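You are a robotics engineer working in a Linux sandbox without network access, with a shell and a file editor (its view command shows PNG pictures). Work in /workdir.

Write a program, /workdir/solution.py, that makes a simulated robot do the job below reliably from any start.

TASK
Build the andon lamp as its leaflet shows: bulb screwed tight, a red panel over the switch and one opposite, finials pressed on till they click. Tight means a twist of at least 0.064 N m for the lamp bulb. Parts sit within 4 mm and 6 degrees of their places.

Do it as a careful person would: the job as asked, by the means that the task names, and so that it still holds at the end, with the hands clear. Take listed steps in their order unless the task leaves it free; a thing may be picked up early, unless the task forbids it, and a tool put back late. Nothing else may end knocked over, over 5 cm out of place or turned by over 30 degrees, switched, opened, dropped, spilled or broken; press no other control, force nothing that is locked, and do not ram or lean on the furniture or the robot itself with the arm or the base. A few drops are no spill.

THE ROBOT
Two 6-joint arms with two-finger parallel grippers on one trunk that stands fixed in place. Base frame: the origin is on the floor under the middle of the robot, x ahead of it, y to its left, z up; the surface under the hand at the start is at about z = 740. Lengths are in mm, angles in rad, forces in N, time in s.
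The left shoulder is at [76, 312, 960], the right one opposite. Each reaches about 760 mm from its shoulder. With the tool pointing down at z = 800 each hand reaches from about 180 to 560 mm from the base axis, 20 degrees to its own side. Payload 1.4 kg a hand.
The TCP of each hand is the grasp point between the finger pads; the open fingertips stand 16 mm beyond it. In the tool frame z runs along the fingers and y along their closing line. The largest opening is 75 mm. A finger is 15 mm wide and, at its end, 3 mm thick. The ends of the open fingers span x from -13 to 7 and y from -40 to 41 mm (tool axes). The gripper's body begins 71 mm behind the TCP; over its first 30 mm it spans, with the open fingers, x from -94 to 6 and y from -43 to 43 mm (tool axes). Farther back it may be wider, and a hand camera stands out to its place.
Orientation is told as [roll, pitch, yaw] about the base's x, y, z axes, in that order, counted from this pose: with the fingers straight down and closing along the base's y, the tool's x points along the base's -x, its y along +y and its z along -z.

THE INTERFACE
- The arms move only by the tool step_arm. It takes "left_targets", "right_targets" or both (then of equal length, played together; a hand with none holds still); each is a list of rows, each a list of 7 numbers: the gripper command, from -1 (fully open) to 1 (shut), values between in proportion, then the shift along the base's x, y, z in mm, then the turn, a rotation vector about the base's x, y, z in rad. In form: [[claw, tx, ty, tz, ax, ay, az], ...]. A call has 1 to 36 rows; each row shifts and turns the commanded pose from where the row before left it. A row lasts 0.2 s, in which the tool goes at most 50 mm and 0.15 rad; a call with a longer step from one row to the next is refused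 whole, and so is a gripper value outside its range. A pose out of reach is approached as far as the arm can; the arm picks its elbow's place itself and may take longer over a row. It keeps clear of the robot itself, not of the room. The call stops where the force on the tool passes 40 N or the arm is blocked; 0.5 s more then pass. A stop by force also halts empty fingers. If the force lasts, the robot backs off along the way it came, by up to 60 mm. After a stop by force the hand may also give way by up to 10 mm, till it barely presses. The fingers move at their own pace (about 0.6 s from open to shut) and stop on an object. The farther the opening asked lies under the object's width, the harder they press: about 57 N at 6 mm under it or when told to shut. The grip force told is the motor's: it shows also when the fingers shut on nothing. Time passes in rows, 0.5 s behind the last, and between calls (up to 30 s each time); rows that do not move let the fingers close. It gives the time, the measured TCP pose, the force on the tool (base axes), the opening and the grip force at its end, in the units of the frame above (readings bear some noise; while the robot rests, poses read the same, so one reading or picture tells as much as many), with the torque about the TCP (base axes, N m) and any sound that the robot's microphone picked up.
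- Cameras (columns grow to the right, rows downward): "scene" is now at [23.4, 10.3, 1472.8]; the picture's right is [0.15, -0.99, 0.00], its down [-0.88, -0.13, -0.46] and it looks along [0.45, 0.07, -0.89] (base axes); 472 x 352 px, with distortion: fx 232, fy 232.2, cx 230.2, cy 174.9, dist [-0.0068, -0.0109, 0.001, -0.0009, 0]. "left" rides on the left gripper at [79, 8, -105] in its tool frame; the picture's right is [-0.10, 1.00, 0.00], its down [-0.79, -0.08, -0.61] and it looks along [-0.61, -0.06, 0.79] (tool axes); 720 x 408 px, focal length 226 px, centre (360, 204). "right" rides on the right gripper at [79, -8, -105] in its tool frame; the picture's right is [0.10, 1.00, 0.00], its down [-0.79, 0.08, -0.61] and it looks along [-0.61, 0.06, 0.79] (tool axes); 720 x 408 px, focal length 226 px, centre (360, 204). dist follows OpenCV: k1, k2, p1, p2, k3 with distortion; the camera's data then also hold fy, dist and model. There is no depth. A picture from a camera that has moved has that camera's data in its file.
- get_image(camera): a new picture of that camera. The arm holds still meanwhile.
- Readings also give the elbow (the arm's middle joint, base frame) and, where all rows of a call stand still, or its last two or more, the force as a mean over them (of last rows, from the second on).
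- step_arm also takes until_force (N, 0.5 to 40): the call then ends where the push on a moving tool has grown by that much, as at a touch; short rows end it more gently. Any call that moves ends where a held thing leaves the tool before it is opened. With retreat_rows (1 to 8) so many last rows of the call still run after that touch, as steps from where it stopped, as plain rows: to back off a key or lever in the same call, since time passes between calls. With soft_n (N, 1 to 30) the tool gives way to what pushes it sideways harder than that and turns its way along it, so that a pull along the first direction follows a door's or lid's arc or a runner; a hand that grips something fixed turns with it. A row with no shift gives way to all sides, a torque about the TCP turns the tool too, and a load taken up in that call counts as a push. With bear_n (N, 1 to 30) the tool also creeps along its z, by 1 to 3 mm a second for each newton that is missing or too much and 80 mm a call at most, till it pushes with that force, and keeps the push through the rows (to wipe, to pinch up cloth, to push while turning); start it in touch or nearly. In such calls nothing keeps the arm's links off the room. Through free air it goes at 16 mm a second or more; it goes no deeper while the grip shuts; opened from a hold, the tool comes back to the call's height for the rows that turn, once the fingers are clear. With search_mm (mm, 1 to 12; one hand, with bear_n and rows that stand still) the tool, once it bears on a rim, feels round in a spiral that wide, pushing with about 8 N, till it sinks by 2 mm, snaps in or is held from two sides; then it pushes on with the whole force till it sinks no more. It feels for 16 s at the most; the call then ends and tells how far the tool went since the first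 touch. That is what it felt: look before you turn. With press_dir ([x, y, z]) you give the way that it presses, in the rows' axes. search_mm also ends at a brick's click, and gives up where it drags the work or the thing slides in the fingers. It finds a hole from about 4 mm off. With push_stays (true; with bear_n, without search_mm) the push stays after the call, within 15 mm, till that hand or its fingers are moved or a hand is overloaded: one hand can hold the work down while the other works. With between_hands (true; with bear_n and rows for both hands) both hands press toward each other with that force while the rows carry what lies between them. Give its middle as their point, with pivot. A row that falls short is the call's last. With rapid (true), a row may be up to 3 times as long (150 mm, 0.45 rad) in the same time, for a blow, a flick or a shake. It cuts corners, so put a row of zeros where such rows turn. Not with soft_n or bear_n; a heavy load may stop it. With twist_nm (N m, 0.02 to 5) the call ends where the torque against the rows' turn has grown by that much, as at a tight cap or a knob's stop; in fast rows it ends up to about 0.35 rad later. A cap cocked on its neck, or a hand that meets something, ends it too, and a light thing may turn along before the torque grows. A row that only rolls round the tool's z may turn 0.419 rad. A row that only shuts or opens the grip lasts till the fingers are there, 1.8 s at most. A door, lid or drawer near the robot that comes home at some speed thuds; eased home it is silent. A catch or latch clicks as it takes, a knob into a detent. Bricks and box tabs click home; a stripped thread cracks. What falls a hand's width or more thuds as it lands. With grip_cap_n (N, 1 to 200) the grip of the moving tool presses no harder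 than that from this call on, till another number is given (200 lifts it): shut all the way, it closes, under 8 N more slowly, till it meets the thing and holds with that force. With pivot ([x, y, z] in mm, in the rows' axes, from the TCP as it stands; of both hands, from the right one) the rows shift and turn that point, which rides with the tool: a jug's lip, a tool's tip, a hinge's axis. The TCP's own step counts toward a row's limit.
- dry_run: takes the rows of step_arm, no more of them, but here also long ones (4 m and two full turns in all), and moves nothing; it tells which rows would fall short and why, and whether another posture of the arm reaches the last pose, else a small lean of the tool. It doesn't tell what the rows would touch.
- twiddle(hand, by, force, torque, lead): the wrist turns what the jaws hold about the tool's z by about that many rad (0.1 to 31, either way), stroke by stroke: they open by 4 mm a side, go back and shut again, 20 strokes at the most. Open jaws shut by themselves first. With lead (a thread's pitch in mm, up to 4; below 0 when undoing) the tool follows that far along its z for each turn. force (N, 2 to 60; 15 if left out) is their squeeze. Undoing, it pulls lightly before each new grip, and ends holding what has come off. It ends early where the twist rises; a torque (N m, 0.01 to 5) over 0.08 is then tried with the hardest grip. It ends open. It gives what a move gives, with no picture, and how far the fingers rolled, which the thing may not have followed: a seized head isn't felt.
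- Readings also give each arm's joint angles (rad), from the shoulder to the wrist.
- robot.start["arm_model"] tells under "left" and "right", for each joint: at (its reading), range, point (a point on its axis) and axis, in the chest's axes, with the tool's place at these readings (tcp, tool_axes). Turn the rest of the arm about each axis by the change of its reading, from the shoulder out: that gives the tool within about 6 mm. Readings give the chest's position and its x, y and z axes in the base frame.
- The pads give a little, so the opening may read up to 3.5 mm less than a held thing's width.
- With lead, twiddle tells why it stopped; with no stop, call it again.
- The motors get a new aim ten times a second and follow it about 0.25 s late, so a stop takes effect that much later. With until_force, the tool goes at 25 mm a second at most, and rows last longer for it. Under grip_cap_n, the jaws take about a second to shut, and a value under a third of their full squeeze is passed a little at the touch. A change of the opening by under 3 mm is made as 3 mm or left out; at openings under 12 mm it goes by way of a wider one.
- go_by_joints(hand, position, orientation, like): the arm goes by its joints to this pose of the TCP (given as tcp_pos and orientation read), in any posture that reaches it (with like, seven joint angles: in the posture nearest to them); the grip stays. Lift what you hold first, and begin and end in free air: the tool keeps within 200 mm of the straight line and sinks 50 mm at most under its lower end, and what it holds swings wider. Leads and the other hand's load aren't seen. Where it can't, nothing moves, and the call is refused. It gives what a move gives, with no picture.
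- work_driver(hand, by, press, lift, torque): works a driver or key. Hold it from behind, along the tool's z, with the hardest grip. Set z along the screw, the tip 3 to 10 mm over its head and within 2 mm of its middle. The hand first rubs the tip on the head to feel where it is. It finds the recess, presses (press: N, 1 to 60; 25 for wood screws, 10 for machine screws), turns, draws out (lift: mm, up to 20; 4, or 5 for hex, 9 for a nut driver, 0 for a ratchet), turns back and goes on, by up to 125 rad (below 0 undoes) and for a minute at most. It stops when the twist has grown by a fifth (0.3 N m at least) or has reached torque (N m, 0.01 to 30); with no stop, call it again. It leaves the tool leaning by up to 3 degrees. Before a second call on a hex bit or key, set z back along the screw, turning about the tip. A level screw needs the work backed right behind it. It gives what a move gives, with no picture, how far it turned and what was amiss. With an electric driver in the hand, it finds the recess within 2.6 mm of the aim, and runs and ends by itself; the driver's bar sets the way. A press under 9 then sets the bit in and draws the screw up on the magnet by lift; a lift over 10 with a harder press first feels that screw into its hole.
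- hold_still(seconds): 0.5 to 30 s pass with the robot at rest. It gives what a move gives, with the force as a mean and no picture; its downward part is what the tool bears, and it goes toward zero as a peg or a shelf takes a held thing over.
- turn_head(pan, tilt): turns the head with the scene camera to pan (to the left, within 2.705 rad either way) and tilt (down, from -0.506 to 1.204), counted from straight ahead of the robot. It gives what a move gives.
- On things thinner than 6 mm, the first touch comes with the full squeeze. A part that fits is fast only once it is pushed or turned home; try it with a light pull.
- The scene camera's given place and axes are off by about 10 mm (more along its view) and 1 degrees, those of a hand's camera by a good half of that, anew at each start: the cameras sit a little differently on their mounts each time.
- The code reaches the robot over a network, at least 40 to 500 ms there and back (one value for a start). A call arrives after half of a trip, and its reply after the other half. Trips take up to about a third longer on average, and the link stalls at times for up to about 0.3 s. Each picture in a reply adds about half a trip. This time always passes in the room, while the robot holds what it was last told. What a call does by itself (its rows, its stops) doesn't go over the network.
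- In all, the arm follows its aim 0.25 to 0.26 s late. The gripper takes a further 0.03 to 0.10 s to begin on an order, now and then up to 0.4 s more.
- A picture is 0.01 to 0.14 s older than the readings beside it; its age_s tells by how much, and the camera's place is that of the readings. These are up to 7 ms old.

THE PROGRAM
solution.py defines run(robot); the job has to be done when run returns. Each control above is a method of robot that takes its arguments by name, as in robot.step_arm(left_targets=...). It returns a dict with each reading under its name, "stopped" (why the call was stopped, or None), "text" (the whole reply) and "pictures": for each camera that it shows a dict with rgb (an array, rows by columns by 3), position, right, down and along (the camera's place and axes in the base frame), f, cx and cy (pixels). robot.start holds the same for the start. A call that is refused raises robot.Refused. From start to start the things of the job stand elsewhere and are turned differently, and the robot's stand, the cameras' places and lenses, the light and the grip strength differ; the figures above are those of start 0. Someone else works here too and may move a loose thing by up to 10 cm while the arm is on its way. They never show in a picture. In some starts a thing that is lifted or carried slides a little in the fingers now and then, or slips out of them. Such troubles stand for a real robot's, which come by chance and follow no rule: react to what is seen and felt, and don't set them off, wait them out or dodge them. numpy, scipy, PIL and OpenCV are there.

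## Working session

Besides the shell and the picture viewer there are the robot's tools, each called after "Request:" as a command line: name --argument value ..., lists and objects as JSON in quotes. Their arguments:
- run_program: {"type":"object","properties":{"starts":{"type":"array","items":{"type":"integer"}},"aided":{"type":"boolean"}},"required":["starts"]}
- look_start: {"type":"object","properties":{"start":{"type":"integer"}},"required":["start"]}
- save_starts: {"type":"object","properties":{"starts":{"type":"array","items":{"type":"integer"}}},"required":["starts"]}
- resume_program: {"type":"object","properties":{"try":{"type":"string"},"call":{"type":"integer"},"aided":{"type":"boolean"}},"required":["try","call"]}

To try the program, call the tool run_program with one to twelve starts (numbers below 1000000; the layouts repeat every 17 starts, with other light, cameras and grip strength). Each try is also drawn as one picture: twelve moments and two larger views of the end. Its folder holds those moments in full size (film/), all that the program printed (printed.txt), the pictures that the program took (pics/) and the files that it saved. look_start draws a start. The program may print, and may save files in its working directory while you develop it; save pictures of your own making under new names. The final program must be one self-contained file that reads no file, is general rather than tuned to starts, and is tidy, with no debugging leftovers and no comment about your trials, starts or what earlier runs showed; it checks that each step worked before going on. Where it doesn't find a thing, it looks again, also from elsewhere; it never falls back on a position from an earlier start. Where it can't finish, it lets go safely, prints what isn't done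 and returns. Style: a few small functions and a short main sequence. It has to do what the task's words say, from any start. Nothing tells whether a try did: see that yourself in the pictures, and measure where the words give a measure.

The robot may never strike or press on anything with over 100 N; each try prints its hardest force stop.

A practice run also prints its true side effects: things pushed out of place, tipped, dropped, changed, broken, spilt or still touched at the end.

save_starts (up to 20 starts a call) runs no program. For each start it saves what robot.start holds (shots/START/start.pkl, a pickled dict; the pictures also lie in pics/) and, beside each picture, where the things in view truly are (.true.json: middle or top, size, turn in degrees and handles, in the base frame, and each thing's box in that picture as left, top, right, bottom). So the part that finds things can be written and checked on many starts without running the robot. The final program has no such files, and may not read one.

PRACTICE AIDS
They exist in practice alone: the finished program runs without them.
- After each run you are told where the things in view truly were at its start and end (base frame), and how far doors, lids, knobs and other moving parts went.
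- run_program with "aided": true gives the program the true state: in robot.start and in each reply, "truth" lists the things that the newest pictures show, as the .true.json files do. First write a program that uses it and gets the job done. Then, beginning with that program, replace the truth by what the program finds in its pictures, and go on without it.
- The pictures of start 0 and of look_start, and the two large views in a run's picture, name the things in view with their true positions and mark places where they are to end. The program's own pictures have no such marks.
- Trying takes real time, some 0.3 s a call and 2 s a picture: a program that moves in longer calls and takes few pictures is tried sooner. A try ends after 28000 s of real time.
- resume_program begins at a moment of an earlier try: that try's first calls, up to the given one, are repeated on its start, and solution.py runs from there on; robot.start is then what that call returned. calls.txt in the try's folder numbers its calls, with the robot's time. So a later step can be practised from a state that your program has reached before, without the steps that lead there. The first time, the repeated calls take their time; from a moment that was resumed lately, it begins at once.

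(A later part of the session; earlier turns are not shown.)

```bash
cd /workdir && cat src/a_geometry.py src/b_parts.py src/c_vision.py
```

```text
"""Builds the andon lamp with two soft, uncalibrated arms.

Everything is measured by fitting solid models to the edges in the pictures.
Poses are 4x4 matrices in mm.  The world frame stands on the board under the
middle of the lamp base, with z up and the switch on the -x side.
"""
import functools
import itertools

import cv2
import numpy as np
from scipy.linalg import block_diag
from scipy.sparse.csgraph import dijkstra
from scipy.spatial import ConvexHull
from scipy.spatial.transform import Rotation

# ---------------------------------------------------------------- poses

inv = np.linalg.inv
norm = np.linalg.norm
X, Y, Z = np.eye(3)
RANDOM = np.random.default_rng(0)


def pose(shift=(0, 0, 0), turn=(0, 0, 0)):
    """The pose with this origin and this rotation vector."""
    T = np.eye(4)
    T[:3, :3] = cv2.Rodrigues(np.array(turn, float))[0]
    T[:3, 3] = shift
    return T


def twist(T):
    """Shift and rotation vector of a pose, as six numbers."""
    return np.r_[T[:3, 3], Rotation.from_matrix(T[:3, :3]).as_rotvec()]


def nudged(T, step):
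    """T shifted and turned about its own origin, along the outer axes."""
    out = pose(turn=step[3:]) @ T
    out[:3, 3] = T[:3, 3] + step[:3]
    return out


def gap(A, B):
    """The step that nudges A onto B."""
    return np.r_[B[:3, 3] - A[:3, 3], twist(B @ inv(A))[3:]]


def slid(distance, way):
    """Shifts along a direction, for any array of distances."""
    T = np.tile(np.eye(4), np.shape(distance) + (1, 1))
    T[..., :3, 3] = np.multiply.outer(distance, way)
    return T


def raised(T, height):
    return slid(height, Z) @ T


def frame(x, y, z, origin):
    T = np.eye(4)
    T[:3] = np.column_stack([x, y, z, origin])
    return T


def apply(T, points):
    return points @ T[:3, :3].T + T[:3, 3]


def slopes(function, size):
    """Derivatives of a pose-valued function of some numbers about zero, one column each."""
    centre = function(np.zeros(size))
    return np.array([gap(centre, function(1e-4 * e)) for e in np.eye(size)]).T / 1e-4


def unit(v):
    return v / np.maximum(norm(v, axis=-1, keepdims=True), 1e-9)


# ---------------------------------------------------------------- solids

COLOURS = dict(
    room=(170, 140, 110), table=(220, 188, 133), felt=(178, 173, 158), dark=(175, 118, 88),
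    light=(243, 228, 186), hole=(35, 25, 20), green=(119, 217, 136), white=(240, 237, 232),
    glass=(240, 235, 222), steel=(180, 165, 150), brass=(170, 122, 40), red=(235, 108, 70),
    cream=(240, 218, 180), yellow=(204, 164, 68), black=(60, 55, 55), post=(130, 82, 62), groove=(65, 40, 30))
MATERIAL = {name: i for i, name in enumerate(COLOURS)}
LOG_COLOUR = np.log(np.array(list(COLOURS.values())) + 25.0)
MAX_FACES = 18


def box(material, x, y, z):
    """A block; each span is (from, to), or a width that is centred on zero."""
    spans = [(-s / 2, s / 2) if np.isscalar(s) else s for s in (x, y, z)]
    return [(material, np.array(list(itertools.product(*spans)), float))]


def lathe(material, profile, at=(0, 0)):
    """A round body along z from a profile of (diameter, height) pairs."""
    a = np.arange(16) * np.pi / 8
    rings = [np.c_[at[0] + 0.505 * d * np.cos(a), at[1] + 0.505 * d * np.sin(a), np.full(16, z)]
             for d, z in profile]
    return [(material, np.r_[low, high]) for low, high in zip(rings, rings[1:])]


def placed(solids, T):
    return [(material, apply(T, points)) for material, points in solids]


def faces_and_edges(points):
    """Planes of a convex hull, and its edges with the normals on their two sides."""
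    hull = ConvexHull(points)
    _, first, face = np.unique(hull.equations.round(4) + 0.0, axis=0,
                               return_index=True, return_inverse=True)
    planes, face, edges = hull.equations[first], face.ravel(), []
    for i, k in itertools.product(range(len(face)), range(3)):
        j = hull.neighbors[i, k]
        if face[i] < face[j]:
            a, b = points[np.delete(hull.simplices[i], k)]
            stops = np.linspace(a, b, int(norm(b - a) // 50) + 2)
            edges += [[*ends, *planes[[face[i], face[j]], :3]] for ends in zip(stops, stops[1:])]
    return planes, edges


class Shape:
    """A rigid body made of convex solids."""

    def __init__(self, solids):
        self.solids = solids
        hulls = [faces_and_edges(points) for _, points in solids]
        self.planes = np.array([np.resize(planes, (MAX_FACES, 4)) for planes, _ in hulls])
        self.edges = np.array([edge for _, edges in hulls for edge in edges])
        self.material = np.array([MATERIAL[material] for material, _ in solids])
        self.corners = np.array([box(None, *zip(p.min(0), p.max(0)))[0][1] for _, p in solids])
        self.points = np.concatenate([points for _, points in solids])

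    def planes_at(self, T):
        return self.planes @ inv(T)


# ---------------------------------------------------------------- the kit and the gripper

CORNERS = list(itertools.product((1, -1), repeat=2))
BASE_TOP, RECESS_FLOOR, POCKET_FLOOR, TABLE_TOP = 35.3, 29.7, 13.2, -11.0
FELT = (-206.0, 124.8), (-445.5, 445.5)
STANDS = [(75, -170 - 60 * k) for k in range(4)]
RACKS = [(-157 + 70 * k, 170) for k in range(4)]
RING = (-19.6, -350.2)


def rim(material, outer, inner, z):
    """A square frame round a rectangular hole."""
    solids = []
    for s in (1, -1):
        solids += box(material, sorted((s * inner[0] / 2, s * outer / 2)), outer, z)
        solids += box(material, inner[0], sorted((s * inner[1] / 2, s * outer / 2)), z)
    return solids


def base_solids():
    solids = rim("dark", 142.5, (57, 57), (0, BASE_TOP)) + rim("post", 57, (30.6, 46.4), (0, RECESS_FLOOR))
    solids += box("post", 30.6, 46.4, (0, POCKET_FLOOR)) + box("yellow", (-71.8, -71.25), 44, (7, 26))
    for a, b in CORNERS:
        solids += placed(box("hole", 11.9, 11.9, (-1, 0.02)), pose([55 * a, 55 * b, BASE_TOP]))
    return solids


def stand_solids():
    solids = []
    for stand in STANDS:
        solids += placed(box("light", 21.2, 21.2, (0, 18.6)), pose([*stand, 0]))
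    for (x, y), (a, b) in itertools.product(RACKS, CORNERS):
        solids += placed(box("light", 5.0, 11.6, (0, 19.3)), pose([x + 4.6 * a, y + 38 * b, 0]))
    return solids + lathe("light", [(30.4, 0), (30.4, 14)], RING) + lathe("post", [(17, 13), (17, 14.02)], RING)


def post_solids():
    solids = box("post", 11, 11, (-88, -67.6)) + box("groove", 9.6, 9.6, (-67.6, 56.5))
    for a, b in CORNERS:
        solids += placed(box("post", 6.7, 6.7, (-67.6, 56.5)), pose([5.9 * a, 5.9 * b, 0]))
    return solids + lathe("light", [(7, 56.5), (7, 88)])


def rail_solids(material, low):
    holes = [lathe("hole", [(8.1, low - 0.02), (8.1, low + 11.02)], (x, 0))[0] for x in (55, -55)]
    return box(material, 156, 18.2, (low, low + 11)) + holes


def finger_solids(side, carriage):
    """A finger with its pad in the plane y = 0, on the side of y with the given sign."""
    bend = [(5.4, 0, -10), (5.4, 7.7, -10), (-28.5, 7.7, -10), (-28.5, 0.7, -10)]
    tip = [(5.7, 0, 16), (5.7, 2.7, 16), (-6.4, 2.7, 16), (-6.4, 0, 16)]
    root = [(9, 4, -62.1), (9, 22.7, -62.1), (-60, 23.2, -62.1), (-78.2, 4.8, -62.1), (5.5, 23.3, -46.9)]
    solids = [("black", np.array(bend + tip, float)), ("black", np.array(bend + root, float))]
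    if carriage:
        solids += box("black", (-62.4, 5.6), (4, 23.8), (-66.7, -62.1))
        solids += box("black", (-12, 5.6), (-34.8, 4), (-66.7, -62.1))
        solids += box("black", (-12, 3.6), (-34.8, -5), (-74, -66.7))
    return placed(solids, np.diag([1, side, 1, 1]))


def palm_solids(side):
    outline = [(-8, -38.1), (-8, 42.7), (-46, -38.2), (-46, 38), (-80, -36), (-80, 36)]
    plate = np.array([(x, y, z) for x, y in outline for z in (-84, -78.5)])
    solids = box("black", (-22, -1.7), (-37, 43.6), (-78.5, -70.8)) + [("black", plate)]
    return placed(solids, np.diag([1, side, 1, 1]))


MOTOR = Shape(lathe("black", [(62, -190), (62, -85)], (-44, 0)))
BRACKET = Shape(box("black", (-15, 70), 40, (-140, -105)) + box("black", (62, 104), 56, (-138, -93)))
SHAPES = {
    "table": Shape(box("table", (-300, 400), 1500, (-60, TABLE_TOP))),
    "board": Shape(box("felt", *FELT, (-1, 0)) + box("light", (-209.4, 128.2), 897.8, (TABLE_TOP, -2))),
    "stands": Shape(stand_solids()),
    "base": Shape(base_solids()),
    "bin": Shape(box("yellow", (154, 390), (-581, -274), (TABLE_TOP, 70))),
    "leaflet": Shape(placed(box("white", 2, 422.5, (0, 304.5)), pose(turn=0.51 * Y))),
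    "battery": Shape(box("green", 45.2, 29.6, 16.2)),
    "holder": Shape(box("white", 55.6, 55.6, (-15.0, -7.2)) + lathe("white", [(26, -7.2), (26, 14.8)])
                    + lathe("post", [(16.6, 14), (16.6, 14.82)])),
    "bulb": Shape(lathe("steel", [(14.4, -32), (14.4, -13.5)])
                  + lathe("glass", [(14, -13.5), (32, 1.2), (32, 19.8), (16, 32)])),
    "post": Shape(post_solids()),
    "red panel": Shape(box("light", 99, 4, 124) + box("red", 83, 4.04, 108)),
    "cream panel": Shape(box("light", 99, 4, 124) + box("cream", 83, 4.04, 108)),
    "plain rail": Shape(rail_solids("dark", -5.5)),
    "lipped rail": Shape(rail_solids("light", 0) + box("light", 89, 18.2, (-11, 0))),
    "finial": Shape(lathe("brass", [(15.6, -9.1), (15.6, 1.8), (14, 4.8), (9.6, 7.7), (1, 9.6)])),
}


# ---------------------------------------------------------------- fitting models to pictures

class View:
    """One picture, with the pose of the camera that took it."""

    def __init__(self, picture):
        self.f, self.centre = picture["f"], np.array([picture["cx"], picture["cy"]]) - 0.5
        self.rgb = picture["rgb"]
        if "dist" in picture:
            K = np.array([[self.f, 0, self.centre[0]], [0, self.f, self.centre[1]], [0, 0, 1]])
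            self.rgb = cv2.undistort(self.rgb, K, np.array(picture["dist"]))
        self.size = np.array(self.rgb.shape[1::-1])
        self.told = frame(*(unit(np.array(picture[k])) for k in ("right", "down", "along")),
                          picture["position"])
        self.pose = self.told
        self.blurred = {}

    def smooth(self, sigma):
        if sigma not in self.blurred:
            self.blurred[sigma] = cv2.GaussianBlur(self.rgb.astype(np.float32), (0, 0), sigma)
        return self.blurred[sigma]

    def sample(self, uv, sigma=0.6):
        """Colours at the pixels uv[rows, columns]."""
        uv = uv.astype(np.float32)
        return cv2.remap(self.smooth(sigma), uv[..., 0], uv[..., 1], cv2.INTER_LINEAR,
                         borderMode=cv2.BORDER_REPLICATE)

    def sees(self, bodies):
        """The bodies of the world in the camera's frame."""
        world = inv(self.pose)
        return [(shape, world @ T) for shape, T in bodies]

    def project(self, p):
        return self.centre + self.f * p[..., :2] / np.maximum(p[..., 2:], 1.0)

    def rays(self, uv):
        return np.c_[(uv - self.centre) / self.f, np.ones(len(uv))]

    def holds(self, uv, border=3):
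        return ((uv > border) & (uv < self.size - 1 - border)).all(-1)

    def cast(self, bodies, uv):
        """Depth, body, material and normal of what each pixel shows.

        bodies lists (shape, pose in the camera's frame).
        """
        planes = np.concatenate([s.planes_at(T) for s, T in bodies]).astype(np.float32)
        corners = np.concatenate([apply(T, s.corners) for s, T in bodies])
        owner = np.concatenate([np.full(len(s.planes), i) for i, (s, _) in enumerate(bodies)])
        materials = np.concatenate([s.material for s, _ in bodies])
        seen, ahead = self.project(corners), corners[..., 2] > 1
        low = np.where(ahead.all(1)[:, None], seen.min(1), -np.inf)
        high = np.where(ahead.all(1)[:, None], seen.max(1), np.inf)
        u, v = uv[:, :1], uv[:, 1:]
        ray, solid = np.nonzero((u > low[:, 0]) & (u < high[:, 0]) & (v > low[:, 1])
                                & (v < high[:, 1]) & ahead.any(1))
        p = planes[solid]
        slope = (p[..., :3] @ self.rays(uv).astype(np.float32)[ray, :, None])[..., 0] + 1e-12
        reach = -p[..., 3] / slope
        entry = np.where(slope < 0, reach, -1e9)
        near = entry.max(1)
        hits = np.flatnonzero((near < np.where(slope > 0, reach, 1e9).min(1)) & (near > 1))
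        hits = hits[np.argsort(-near[hits])]
        depth, body = np.full(len(uv), 1e4), np.full(len(uv), -1)
        material, normal = np.zeros(len(uv), int), np.zeros((len(uv), 3))
        depth[ray[hits]], body[ray[hits]] = near[hits], owner[solid[hits]]
        material[ray[hits]] = materials[solid[hits]]
        normal[ray[hits]] = p[hits, entry[hits].argmax(1), :3]
        return depth, body, material, normal


def edge_points(view, shape, T, spacing):
    """Points along the edges of a body that face the camera, with the edges' directions."""
    a, b = apply(T, shape.edges[:, 0]), apply(T, shape.edges[:, 1])
    normals = shape.edges[:, 2:] @ T[:3, :3].T
    facing = np.einsum("ijk,ik->ij", normals, a) < 0
    sharp = (normals[:, 0] * normals[:, 1]).sum(1) < 0.5
    wanted = (facing[:, 0] != facing[:, 1]) | (facing.all(1) & sharp)
    pixels = norm(np.cross(b - a, unit(a + b)), axis=1) * view.f / np.maximum(norm(a + b, axis=1) / 2, 50)
    total = np.cumsum(np.minimum(pixels, 600) * wanted)
    marks = np.arange(spacing / 2, total[-1], spacing)
    edge = np.searchsorted(total, marks)
    along = (total[edge] - marks) / np.minimum(pixels, 600)[edge]
    start, span = shape.edges[edge, 0], shape.edges[edge, 1] - shape.edges[edge, 0]
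    return start + along[:, None] * span, unit(span)


class Outline:
    """The visible edge points of some bodies in a view, with the colour step expected at each."""

    def __init__(self, view, bodies, others, spacing):
        self.view = view
        found = [edge_points(view, shape, T, spacing) for shape, T in bodies]
        body = np.concatenate([np.full(len(p), i) for i, (p, _) in enumerate(found)])
        local = np.concatenate([p for p, _ in found])
        point = np.concatenate([apply(T, p) for (_, T), (p, _) in zip(bodies, found)])
        way = np.concatenate([d @ T[:3, :3].T for (_, T), (_, d) in zip(bodies, found)])
        uv = view.project(point)
        normal = unit(view.project(point + 0.1 * way) - uv) @ [[0, 1], [-1, 0]]
        keep = np.flatnonzero(view.holds(uv) & (point[:, 2] > 20))
        offsets = np.array([-1.6, -0.1, 0.1, 1.6])[:, None, None]
        probes = (uv[keep] + offsets * normal[keep]).reshape(-1, 2)
        depth, owner, material, face = (a.reshape(4, len(keep), *a.shape[1:])
                                        for a in view.cast(bodies + others, probes))
        up = inv(view.pose)[:3, 2]
        colour = LOG_COLOUR[material] + np.where(owner < 0, 0, 0.35 * (face @ up - 1))[..., None]
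        step, at_edge = colour[3] - colour[0], colour[2] - colour[1]
        z = point[keep, 2]
        own = ((owner[1:3] == body[keep]) & (abs(depth[1:3] - z) < 1 + 0.01 * z)).any(0)
        own &= depth[1:3].min(0) > z - 1 - 0.01 * z
        jump = abs(depth[2] - depth[1]) > 4 + 0.02 * z
        fold = (face[1] * face[2]).sum(1) < 0.5
        good = own & ((norm(at_edge, axis=1) > 0.15) | jump | fold) & (norm(step - at_edge, axis=1) < 0.5)
        good &= (material[[0, 3]] != MATERIAL["black"]).any(0)
        backdrop = (owner[[0, 3]] < 0).any(0)
        self.signed = (norm(step, axis=1) > np.where(backdrop, 0.9, 0.3))[good]
        self.step = unit(step[good])
        self.weight = np.where(norm(step, axis=1) > 0.3, 1.0, np.where(backdrop, 0.6, 0.3))[good]
        keep = keep[good]
        self.body, self.local, self.normal = body[keep], local[keep], normal[keep]

    def __len__(self):
        return len(self.body)

    def pixels(self, poses):
        T = np.array(poses)[self.body]
        return self.view.project(np.einsum("nij,nj->ni", T[:, :3, :3], self.local) + T[:, :3, 3])

    def contrast(self, before, after):
        """How much the colours on the two sides of each point look like its edge."""
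        step = np.log((after + 25) / (before + 25))
        along = np.einsum("nkc,nc->nk", step, self.step)
        size = np.sqrt(np.einsum("nkc,nkc->nk", step, step))
        return np.where(self.signed[:, None], np.maximum(along, 0), size)

    def scores(self, uv, sigma):
        """Edge scores from 0 to 1 at trial pixels uv[point, trial]."""
        reach = max(1.0, sigma) * self.normal[:, None]
        c = self.contrast(self.view.sample(uv - reach, sigma), self.view.sample(uv + reach, sigma))
        return c / (c + 0.25)

    def measure(self, uv, reach):
        """Offset along the normal to the nearest good edge, and the trust in it."""
        s = np.arange(-reach - 1.5, reach + 1.51, 0.25)
        line = uv[:, None] + s[:, None] * self.normal[:, None]
        side = self.normal[:, None, ::-1] * [1, -1]
        colours = sum(self.view.sample(line + k * side) for k in (-1, 0, 1)) / 3
        before, after, s = colours[:, :-6], colours[:, 6:], s[3:-3]
        contrast = self.contrast(before, after)
        slope = norm(after - before, axis=2) * (contrast > 0.02)
        peak = (slope[:, 1:-1] >= slope[:, :-2]) & (slope[:, 1:-1] > slope[:, 2:])
        merit = peak * np.sqrt(contrast[:, 1:-1]) * np.exp(-0.5 * (s[1:-1] / (0.7 * reach)) ** 2)
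        i, k = np.arange(len(uv)), merit.argmax(1) + 1
        low, mid, high = slope[i, k - 1], slope[i, k], slope[i, k + 1]
        offset = s[k] + 0.125 * np.clip((high - low) / (2 * mid - low - high + 1e-6), -1, 1)
        trust = np.clip((contrast[i, k] - 0.04) / 0.2, 0, 1) * (merit.max(1) > 0)
        return offset, trust


class Fit:
    """Fits the numbers x of a model to pictures, given a normal prior about zero.

    model(x) gives, for each view, the (shape, pose in the camera's frame) to be
    matched; others holds what may hide them or lie behind them.  faith tells how
    much each body counts in the fine fit.
    """

    def __init__(self, views, model, others, sigma, spacing=4.0, faith=None):
        self.views, self.model, self.others, self.spacing = views, model, others, spacing
        self.faith = np.ones(99) if faith is None else np.array(faith)
        sigma = np.array(sigma, float)
        self.root = np.diag(sigma) if sigma.ndim == 1 else np.linalg.cholesky(sigma)
        self.y = np.zeros(len(sigma))
        self.information = np.eye(len(sigma))

    @property
    def x(self):
        return self.root @ self.y

    @property
    def covariance(self):
        return self.root @ inv(self.information) @ self.root.T

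    def trace(self, spacing):
        outlines = [Outline(view, bodies, others, spacing)
                    for view, bodies, others in zip(self.views, self.model(self.x), self.others)]
        self.outlines = outlines
        return sum(map(len, outlines)) > 3

    def pixels(self, y):
        return [o.pixels([T for _, T in bodies])
                for o, bodies in zip(self.outlines, self.model(self.root @ y))]

    def linearised(self):
        """For each view that shows something: outline, pixels and their derivatives."""
        uv = self.pixels(self.y)
        moved = [self.pixels(self.y + 0.01 * e) for e in np.eye(len(self.y))]
        return [(o, uv[i], np.stack([100 * (m[i] - uv[i]) for m in moved], -1))
                for i, o in enumerate(self.outlines) if len(o)]

    def search(self, blurs=(3.0, 2.0, 1.2), trials=400, spread=1.0):
        """Coarse alignment by sampling, from blurred to sharp."""
        cover = np.eye(len(self.y)) * spread ** 2
        for sigma in blurs:
            if not self.trace(2 * self.spacing):
                break
            terms, mean = self.linearised(), np.zeros(len(self.y))
            total = sum(o.weight.sum() for o, _, _ in terms)
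            for _ in range(3):
                steps = RANDOM.multivariate_normal(mean, cover, trials)
                steps[0] = mean
                score = sum(o.weight @ o.scores(uv[:, None] + (J @ steps.T).transpose(0, 2, 1), sigma)
                            for o, uv, J in terms) / total
                best = steps[np.argsort(0.003 * ((self.y + steps) ** 2).sum(1) - score)[:trials // 20]]
                mean = best[:trials // 60].mean(0)
                cover = 0.3 * cover + (best - mean).T @ (best - mean) / len(best)
            self.y = self.y + mean
        return self

    def unsure(self):
        """By about how many pixels the prior leaves the outlines open."""
        if not self.trace(3 * self.spacing):
            return 0
        return np.percentile(np.concatenate([norm(J, axis=(1, 2)) for _, _, J in self.linearised()]), 80)

    def align(self):
        """Searches as widely as the prior asks for, then refines."""
        unsure = self.unsure()
        blurs = [blur for blur in (8, 5, 3, 2, 1.2) if blur < 0.8 * unsure]
        return self.search(blurs, 900 if unsure > 8 else 300).refine()

    def refine(self, reaches=(3.0, 2.0, 1.5)):
        """Robust least squares on the edges found near the model's own."""
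        for reach in reaches:
            if not self.trace(self.spacing):
                break
            terms = self.linearised()
            J = np.concatenate([np.einsum("ni,nik->nk", o.normal, D) for o, _, D in terms])
            offset, trust = np.concatenate([o.measure(uv, reach) for o, uv, _ in terms], axis=1)
            trust = trust * np.concatenate([self.faith[o.body] * o.weight / np.sqrt(1 + np.bincount(o.body)[o.body] / 60)
                                            for o, _, _ in terms])
            step = np.zeros(len(self.y))
            for scale in reach * np.array([0.6, 0.4, 0.3, 0.3]):
                w = trust / (1 + ((offset - J @ step) / scale) ** 2) ** 2 / 0.7 ** 2
                self.information = np.eye(len(step)) + J.T @ (w[:, None] * J)
                step = np.linalg.solve(self.information, J.T @ (w * offset) - self.y)
            self.y = self.y + step
        return self

    def support(self):
        """For each body: the share of its visible outline that the pictures confirm, and its length."""
        self.trace(self.spacing)
        count = len(self.model(self.x)[0])
        found, total = np.zeros(count), np.zeros(count)
        for o, uv in zip(self.outlines, self.pixels(self.y)):
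            if len(o):
                offset, trust = o.measure(uv, 2.0)
                found += np.bincount(o.body, o.weight * trust * np.exp(-(offset / 0.9) ** 2), count)
                total += np.bincount(o.body, o.weight, count)
        return found / (total + 2), total * self.spacing
```

```bash
cd /workdir && cat src/d_kinematics.py src/e_arm.py src/f_room.py
```

```text
# ---------------------------------------------------------------- kinematics

LOWEST = np.array([-2.583, -1.536, 0.035, -1.536, 0.035, -2.059])
HIGHEST = np.array([3.019, 2.059, 3.054, 1.536, 3.107, 2.059])
UPPER_ARM, FOREARM, FOREARM_BEND, WRIST = 264.0, 252.24, 0.2402, 74.0
TOOL_DOWN = np.diag([-1.0, 1, -1, 1])
FLANGE = TOOL_DOWN @ pose([44, 0, 166.3])


def spin(axis, angle):
    """Turns about a coordinate axis, for any array of angles."""
    i, j = (axis + 1) % 3, (axis + 2) % 3
    T = np.tile(np.eye(4), np.shape(angle) + (1, 1))
    T[..., i, i] = T[..., j, j] = np.cos(angle)
    T[..., j, i], T[..., i, j] = np.sin(angle), -np.sin(angle)
    return T


def links(side, q):
    """Poses of forearm, wrist and tool in the robot's frame, for joint angles q[..., 6]."""
    q = np.moveaxis(q, -1, 0)
    shoulder = pose([60, 300 * side, 960]) @ spin(2, -side * q[0]) @ pose(20 * X) @ spin(1, q[1])
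    forearm = shoulder @ pose(UPPER_ARM * Z) @ spin(1, q[2] - np.pi / 2)
    wrist = forearm @ pose([245, 0, 60]) @ spin(1, q[3] - np.pi / 2) @ pose(-WRIST * Z)
    return forearm, wrist, wrist @ spin(0, side * (q[4] - np.pi / 2)) @ spin(2, side * q[5]) @ FLANGE


def joint_angles(side, T):
    """Joint angles for tool poses T[..., 4, 4]; out of reach, the arm comes out stretched."""
    wrist = T @ inv(FLANGE)
    x, y, z = np.moveaxis(wrist[..., :3, 3] - [60, 300 * side, 960], -1, 0)
    heading = np.arctan2(y, x)
    R = spin(2, -heading) @ wrist
    pitch, roll = np.arctan2(R[..., 0, 2], R[..., 2, 2]), np.arctan2(R[..., 1, 0], R[..., 1, 1])
    lean = -np.arcsin(np.clip(R[..., 1, 2], -1, 1))
    out, up = np.hypot(x, y) - 20 + WRIST * np.sin(pitch), z + WRIST * np.cos(pitch)
    span = np.hypot(out, up)
    bend = np.arccos(np.clip((span ** 2 - UPPER_ARM ** 2 - FOREARM ** 2) / (2 * UPPER_ARM * FOREARM), -1, 1))
    shoulder = np.arctan2(out, up) - np.arctan2(FOREARM * np.sin(bend), UPPER_ARM + FOREARM * np.cos(bend))
    elbow = bend + FOREARM_BEND
    return np.stack([-side * heading, shoulder, elbow, pitch - shoulder - elbow + np.pi,
                     side * lean + np.pi / 2, side * roll], -1)


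def reach_left(q):
    """How far joint angles lie inside their limits, and from the stretched elbow, in rad."""
    return np.minimum(np.minimum(q - LOWEST, HIGHEST - q).min(-1), 0.5 * (q[..., 2] - FOREARM_BEND - 0.15))


# ---------------------------------------------------------------- one arm

OPEN = 75.0
SHAKE = np.outer([20, -17, 14, -11, 8, -5, 2, 0], [0.6, 1.7, -1.2, 1.2, 1, 0.9]) / 1000
# Errors of an arm: its stand, joint zeros, sag per joint, tool offset, and play in the joints.
STAND, ZERO, SAG, TIP, PLAY = (slice(6 * i, 6 * i + 6) for i in range(5))
ERROR_SPREAD = np.r_[15, 15, 10, np.array([10, 10, 12, 5, 4, 3, 50, 45, 50, 1, 4, 4, 7, 4, 1]) / 1000,
                     0.6, 0.6, 0.6, np.array([3, 3, 3, 2.6, 1.1, 1, 1.5, 2, 1.6]) / 1000]
STIFFNESS = np.array([80, 80, 80, 10, 10, 10]) * 1000.0
USUAL_SAG, BACKLASH = np.array([[0, 8, 4, 10, 0, 0], [0, 0, 0, 1.8, 2.6, 0.8]]) / 1000


class Setback(Exception):
    """A step did not work out, and may be tried again."""


def gravity_loads(side, q):
    """Roughly how hard gravity turns each joint, on a scale of one."""
    def height(angles):
        return apply_each(links(side, angles)[2], np.array([-40.0, 0, -110]))[..., 2]

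    sinking = (height(q)[..., None] - height(q[..., None, :] + 1e-4 * np.eye(6))) / 1e-4
    return sinking / [400, 400, 250, 130, 60, 20]


def apply_each(T, points):
    return (T[..., :3, :3] @ points[..., None])[..., 0] + T[..., :3, 3]


def claw_for(width):
    return float(np.clip(1 - 2 * width / OPEN, -1, 1))


def paces(rows):
    """Shares of the way after each row of a move that starts and ends gently."""
    count = int(rows) + 3 if rows > 0.5 else 1
    pace = np.minimum(np.arange(1, count + 1), np.arange(count, 0, -1)).clip(0, 3)
    return np.cumsum(pace) / pace.sum()


class Arm:
    """Moves one arm, and keeps an estimate of how its true pose differs from its readings."""

    def __init__(self, robot, name):
        self.robot, self.name, self.side = robot, name, 1 if name == "left" else -1
        self.stand = np.eye(4)
        self.errors, self.cover = np.zeros(30), np.diag(ERROR_SPREAD ** 2)
        right, along = (unit(np.array([a, b * self.side, c])) * s for a, b, c, s in
                        ((-0.098, 0.995, 0, self.side), (-0.609, -0.06, 0.791, 1)))
        self.mount = frame(right, np.cross(along, right), along, [79, 8 * self.side, -104.5])
        self.fingers = [Shape(finger_solids(s, s == self.side)) for s in (1, -1)]
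        self.palm = Shape(palm_solids(self.side))
        self.held, self.claw, self.refused, self.heard = None, -1.0, [], ""
        self.read(robot.start)
        self.aim = self.seen_at = self.q

    def read(self, reply):
        tool = pose(reply[self.name + "_tcp_pos"],
                    Rotation.from_euler("xyz", reply[self.name + "_orientation"]).as_rotvec())
        self.q = joint_angles(self.side, tool @ TOOL_DOWN)
        self.width, self.reply = reply[self.name + "_grip_width"], reply
        self.heard += reply.get("heard", "")
        self.force, self.torque = (np.array(reply[self.name + key]) for key in ("_ft_force", "_torque"))

    def slack(self, q, errors):
        load = gravity_loads(self.side, q)
        return errors[ZERO] + errors[PLAY] + (USUAL_SAG + errors[SAG]) * load + BACKLASH * np.tanh(8 * load)

    def frames(self, q, errors=None):
        """True poses of forearm, wrist and tool in the world, at readings q."""
        e = self.errors if errors is None else errors
        forearm, wrist, tool = links(self.side, q + self.slack(q, e))
        return pose(*e[STAND].reshape(2, 3)) @ self.stand @ np.stack(
            [forearm, wrist, tool @ pose(*e[TIP].reshape(2, 3))], -3)

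    @property
    def tool(self):
        return self.frames(self.q)[2]

    def angles(self, T):
        """Readings that put the tool at the poses T, and how far inside the reach they are."""
        stand, tip = (pose(*self.errors[part].reshape(2, 3)) for part in (STAND, TIP))
        true = joint_angles(self.side, inv(stand @ self.stand) @ T @ inv(tip))
        q = true - self.slack(true - self.slack(true, self.errors), self.errors)
        missed = norm(self.frames(q)[..., 2, :3, 3] - T[..., :3, 3], axis=-1)
        return q, np.where(missed < 0.3, reach_left(q), -1)

    def rough_reach(self, T):
        q = joint_angles(self.side, inv(self.stand) @ T)
        return np.where(q[..., 2] > FOREARM_BEND + 1e-3, reach_left(q), -1)

    def doubt(self):
        """Covariance of the tool's pose, and the gain that turns a correction of it into errors."""
        kept = np.ones(30)
        kept[PLAY] = np.exp(-abs(self.q - self.seen_at).max() / 0.4 - 0.02)
        self.errors, self.seen_at = self.errors * kept, self.q
        self.cover = self.cover * np.outer(kept, kept) + np.diag((1 - kept ** 2) * ERROR_SPREAD ** 2)
        H = slopes(lambda step: self.frames(self.q, self.errors + step)[2], 30)
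        spread = H @ self.cover @ H.T
        return spread, self.cover @ H.T @ inv(spread)

    def learn(self, correction, narrowing, gain):
        self.errors = self.errors + gain @ correction
        self.cover = self.cover - gain @ narrowing @ gain.T

    def hand(self, width=None):
        """The gripper's bodies in the tool's frame."""
        half = (self.width if width is None else width) / 2
        return [(self.fingers[0], pose(half * Y)), (self.fingers[1], pose(-half * Y)),
                (self.palm, np.eye(4)), (MOTOR, np.eye(4))]

    def lost_hold(self):
        return self.held is not None and self.width < max(self.grip - 9, min(self.grip / 2, 9))

    def picture(self):
        return View(self.robot.get_image(camera=self.name)["pictures"][self.name])

    def steps(self, path):
        tools = links(self.side, np.array(path))[2]
        return np.array([gap(a, b) for a, b in zip(tools, tools[1:])])

    def play(self, path, **options):
        """Sends joint angles as rows."""
        stops = [self.aim, *np.clip(path, LOWEST, HIGHEST)]
        steps = self.steps(stops)
        counts = np.maximum(norm(steps[:, :3], axis=1) / 48, norm(steps[:, 3:], axis=1) / 0.14).astype(int) + 1
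        path = [q for a, b, n in zip(stops, stops[1:], counts) for q in np.linspace(a, b, n + 1)[1:]]
        for first in range(0, len(path), 36):
            part = np.array(path[first:first + 36])
            rows = [[self.claw, *map(float, step)] for step in self.steps(np.r_[[self.aim], part])]
            self.read(self.robot.step_arm(**{self.name + "_targets": rows}, **options))
            self.aim = part[-1]
            short = "out of reach" in self.reply["text"]
            if "robot's body" in self.reply["text"]:
                self.refused.append(path[-1])
            if self.reply["stopped"] or short or abs(self.q - self.aim)[:3].max() > 0.3:
                self.aim = self.q
                raise Setback(f"the {self.name} arm was stopped: {self.reply['stopped'] or 'it fell short'}")

    def eased(self, start, end, speed):
        """Joint angles for each row of a smooth move at about this many mm a second."""
        steps = self.steps(np.linspace(start, end, 11))
        rows = 10 * max(norm(steps[:, :3], axis=1).max() / min(0.2 * speed, 45),
                        norm(steps[:, 3:], axis=1).max() / min(0.001 * speed, 0.135))
        return list(start + np.outer(paces(rows), end - start))

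    def move(self, stops, shake=True):
        """Moves through joint angles in free air; a fading shake at the end frees the joints of their friction."""
        path = [q for a, b in zip([self.aim] + list(stops), stops) for q in self.eased(a, b, 200)]
        self.play(path + list(path[-1] + SHAKE) * shake)
        if shake:
            self.aim = self.q

    def reachable(self, T, margin=-0.04):
        """Readings for the poses T; where the wrist would bend too far, the tool leans about its point instead."""
        q, reach = self.angles(T)
        for _ in range(3):
            excess = (q[..., 3:4] - HIGHEST[3] + 0.025).clip(0, 0.1)
            if excess.any():
                T, axes = T.copy(), self.frames(q)[..., 1, :3, 1]
                T[..., :3, :3] = Rotation.from_rotvec(-0.6 * excess * axes).as_matrix() @ T[..., :3, :3]
                q, reach = self.angles(T)
        if np.min(reach) < margin:
            raise Setback(f"out of the {self.name} arm's reach")
        return q

    def glide(self, T, shake=False, speed=80):
        """Moves the tool's aim straight to a pose."""
        start = self.frames(self.aim)[2]
        step = gap(start, T)
        shares = paces(5 * norm(step * [1, 1, 1, 150, 150, 150]) / speed)
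        path = list(self.reachable(np.array([nudged(start, share * step) for share in shares])))
        self.play(path + list(path[-1] + SHAKE) if shake else path)

    def settle(self, T, tolerance=1.0, tries=2):
        """Brings the tool straight to a pose in free air, as exactly as it can."""
        for _ in range(tries):
            self.glide(T, shake=True)
            self.aim, miss = self.q, gap(self.tool, T)
            if norm(miss[:3] * [1, 1, 0.5]) < tolerance:
                break

    def feel(self, T, point, steps, **options):
        """Works the tool through small steps about the pose T, with the joints trembling against their friction.

        Each step tells its number of rows, and the shift, the turn about the point and the push at the point
        that are reached by then.  The aim leads the soft joints by as much as they give under that push.
        """
        ends = np.cumsum([step[0] for step in steps])
        rows = np.arange(1, ends[-1] + 1)
        values = np.array([np.interp(rows, ends, column) for column in np.array([np.r_[s[1:]] for s in steps]).T]).T
        q = self.reachable(np.array([pose(point + v[:3], v[3:6]) @ pose(-point) @ T for v in values]), -0.12)
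        moved = apply_each(self.frames(q[:, None] + 1e-4 * np.eye(7, 6, -1))[:, :, 2], apply(inv(T), point))
        give = np.einsum("njk,nk->nj", moved[:, 1:] - moved[:, :1], values[:, 6:]) / 1e-4 / STIFFNESS
        tremble = np.outer((-1) ** rows * np.minimum(1, (ends[-1] - rows) / 4), 0.7 * SHAKE[0])
        self.play(q + give + tremble, **options)

    def set_fingers(self, width, **options):
        self.claw = claw_for(width)
        self.play([self.aim], **options)


# ---------------------------------------------------------------- keeping clear

ROOMY = 32.0
LEVER = np.array([400, 400, 300, 200, 200, 100])
TRUNK = Shape(box("black", (-200, 147), 832, (600, 852)) + box("black", (-60, 75), 110, (852, 1600))
              + [block for y, half in itertools.product((300, -300), ((45, 28), (28, 45)))
                 for block in placed(box("black", 2 * half[0], 2 * half[1], (852, 975)), pose([60, y, 0]))])
OPEN_HAND = Shape(placed(finger_solids(1, False), pose(37.5 * Y)) + placed(finger_solids(-1, False), pose(-37.5 * Y)))
LIMBS = [Shape(box("white", (0, 245), 80, (-35, 100))), Shape(box("black", 80, 90, (-40, 112)))]


@functools.cache
def skin(shape, spacing):
    """Points spread over the faces of a body."""
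    points = []
    for _, corners in shape.solids:
        for triangle in corners[ConvexHull(corners).simplices]:
            n = int(norm(triangle - np.roll(triangle, 1, 0), axis=1).max() / spacing * 2) + 1
            points.append([(i, j, n - i - j) for i in range(n + 1) for j in range(n + 1 - i)] @ triangle / n)
    points = np.concatenate(points)
    outermost = points[np.argsort(-norm(points - points.mean(0), axis=1))]
    return outermost[np.unique(outermost // spacing, axis=0, return_index=True)[1]]


@functools.cache
def patches(shape, spacing):
    """The skin of a body in bunches of 16 neighbouring points."""
    bunches, ready = [skin(shape, spacing)], []
    while bunches:
        p = bunches.pop()
        if len(p) <= 16:
            ready.append(np.resize(p, (16, 3)))
        else:
            bunches += np.array_split(p[np.argsort(p[:, np.ptp(p, axis=0).argmax()])], 2)
    return np.array(ready)


class Obstacles:
    """Bodies in the world, each of their solids taken as a block."""

    def __init__(self, bodies, roomy=16.0):
        self.roomy = roomy
        self.into = np.array([pose(-c.mean(0)) @ inv(T) for shape, T in bodies for c in shape.corners])
        self.half = np.concatenate([np.ptp(shape.corners, axis=1) / 2 for shape, _ in bodies])

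    @staticmethod
    def distance(local, half):
        out = abs(local) - half
        return norm(np.maximum(out, 0), axis=-1) + np.minimum(out.max(-1), 0)

    def gaps(self, points):
        """Distance from each point to the nearest block."""
        return functools.reduce(np.minimum, (self.distance(apply(T, points), half)
                                             for T, half in zip(self.into, self.half)))

    def clearance(self, shape, poses, spacing, berth=0.0):
        """Free room round a body at each of its poses, less the berth it needs, as far as it matters."""
        points = patches(shape, spacing)
        centres = points.mean(1)
        radii, middle = norm(points - centres[:, None], axis=2).max(1), centres.mean(0)
        local = self.into @ poses[:, None]
        bound = norm(points - middle, axis=2).max() + berth + self.roomy
        which, block = np.nonzero(self.distance(apply_each(local, middle), self.half) < bound)
        local, half = local[which, block, :3].transpose(0, 2, 1), self.half[block, None]
        pair, patch = np.nonzero(self.distance(centres @ local[:, :3] + local[:, 3:], half) < radii + berth + self.roomy)
        near = self.distance(points[patch] @ local[pair, :3] + local[pair, 3:], half[pair]).min(1)
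        room = np.full(len(poses), self.roomy)
        np.minimum.at(room, which[pair], near - berth)
        return room


def arm_clearance(arm, q, obstacles, width, load=None):
    """Free room round the arm at joint angles q[n]; load is (shape, pose in the tool's frame)."""
    forearm, wrist, tool = np.moveaxis(arm.frames(q), 1, 0)
    parts = [(finger, tool @ slid(s * width / 2, Y), 4, 0) for finger, s in zip(arm.fingers, (1, -1))]
    parts += [(arm.palm, tool, 8, 2), (MOTOR, tool, 10, 3), (BRACKET, tool, 8, 3)]
    parts += [(load[0], tool @ load[1], 6, 0)] if load else []
    limbs = [(shape, T, 16, 6) for shape, T in zip(LIMBS, (forearm, wrist))]
    trunk, told = Obstacles([(TRUNK, np.eye(4))]), links(arm.side, q)[2]
    own = [(OPEN_HAND, told, 12, 28), (MOTOR, told, 16, 12), (BRACKET, told, 16, 0)]
    own += [(load[0], told @ load[1], 12, 10)] if load else []
    refused = [norm((q - bad) * LEVER, axis=1) / 4 - 10 for bad in arm.refused]
    return np.min([obstacles.clearance(*part) for part in parts + limbs]
                  + [2 * trunk.clearance(*part) for part in own] + refused, axis=0)


def way_up(arm, q, clearance):
    """Joint angles that lead from q up and out into the open, step by step."""
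    way = [q]
    for stride in (15, 20, 25, 30, 40, 50, 60, 70):
        steps = way[-1] + stride * unit(RANDOM.normal([0, -0.7, -0.3, 0, 0, 0], 1, (50, 6))) / LEVER
        room = clearance(np.r_[steps, (steps + way[-1]) / 2]).reshape(2, -1)
        downward, height = arm.frames(steps)[:, 2, 2, 2:].T
        worth = room.min(0) + room[0] + height.clip(None, 430) - 80 * downward + 1000 * reach_left(steps).clip(None, 0.04)
        way.append(steps[worth.argmax()])
    return way[1:]


def shortest_way(nodes, free):
    """The shortest chain of free steps from the first node to the second, or None."""
    cost, known = norm((nodes[:, None] - nodes) * LEVER, axis=2) + 60, set()
    for _ in range(150):
        _, following = dijkstra(cost, indices=1, return_predecessors=True)
        way = [0]
        while way[-1] not in (1, -9999):
            way.append(following[way[-1]])
        if way[-1] != 1:
            break
        for a, b in sorted(zip(way, way[1:]), key=lambda pair: cost[pair]):
            if (a, b) not in known and not free(nodes[a], nodes[b]):
                cost[[a, b]] *= 1.03
                cost[a, b] = cost[b, a] = np.inf
                break
            known.add((a, b))
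        else:
            return list(nodes[way[1:]])
    return None


def route(arm, goal, clearance):
    """Joint angles to pass on a free way to the goal: the farther from its ends, the more room it keeps."""
    ends = nodes = np.array([arm.aim, goal])
    allowed = 0.8 * clearance(ends) - 1
    for growth, most, extra in ((0.25, 30, None), (0.25, 30, 0), (0.15, 24, 20), (0.08, 16, 30), (0.04, 10, 60)):
        def blocked(q):
            need = allowed + growth * norm((q[:, None] - ends) * LEVER, axis=2)
            return clearance(q) < need.min(1).clip(None, most)

        if extra is not None:
            ups = np.array([way_up(arm, end, clearance) for end in ends])
            between = ups[0, -1] + RANDOM.uniform(0, 1, (extra, 1)) * (ups[1, -1] - ups[0, -1])
            nodes = np.r_[ups.reshape(-1, 6), between + RANDOM.normal(0, 0.2, (extra, 6))]
            nodes = np.r_[ends, nodes[(reach_left(nodes) > 0.02) & ~blocked(nodes)]]
        way = shortest_way(nodes, lambda a, b: not blocked(np.linspace(a, b, int(norm((b - a) * LEVER) / 16) + 3)).any())
        if way:
            print("  tight route", most) if most < 24 else None  #dbg
            return way
    raise Setback("no free way for the arm")
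```

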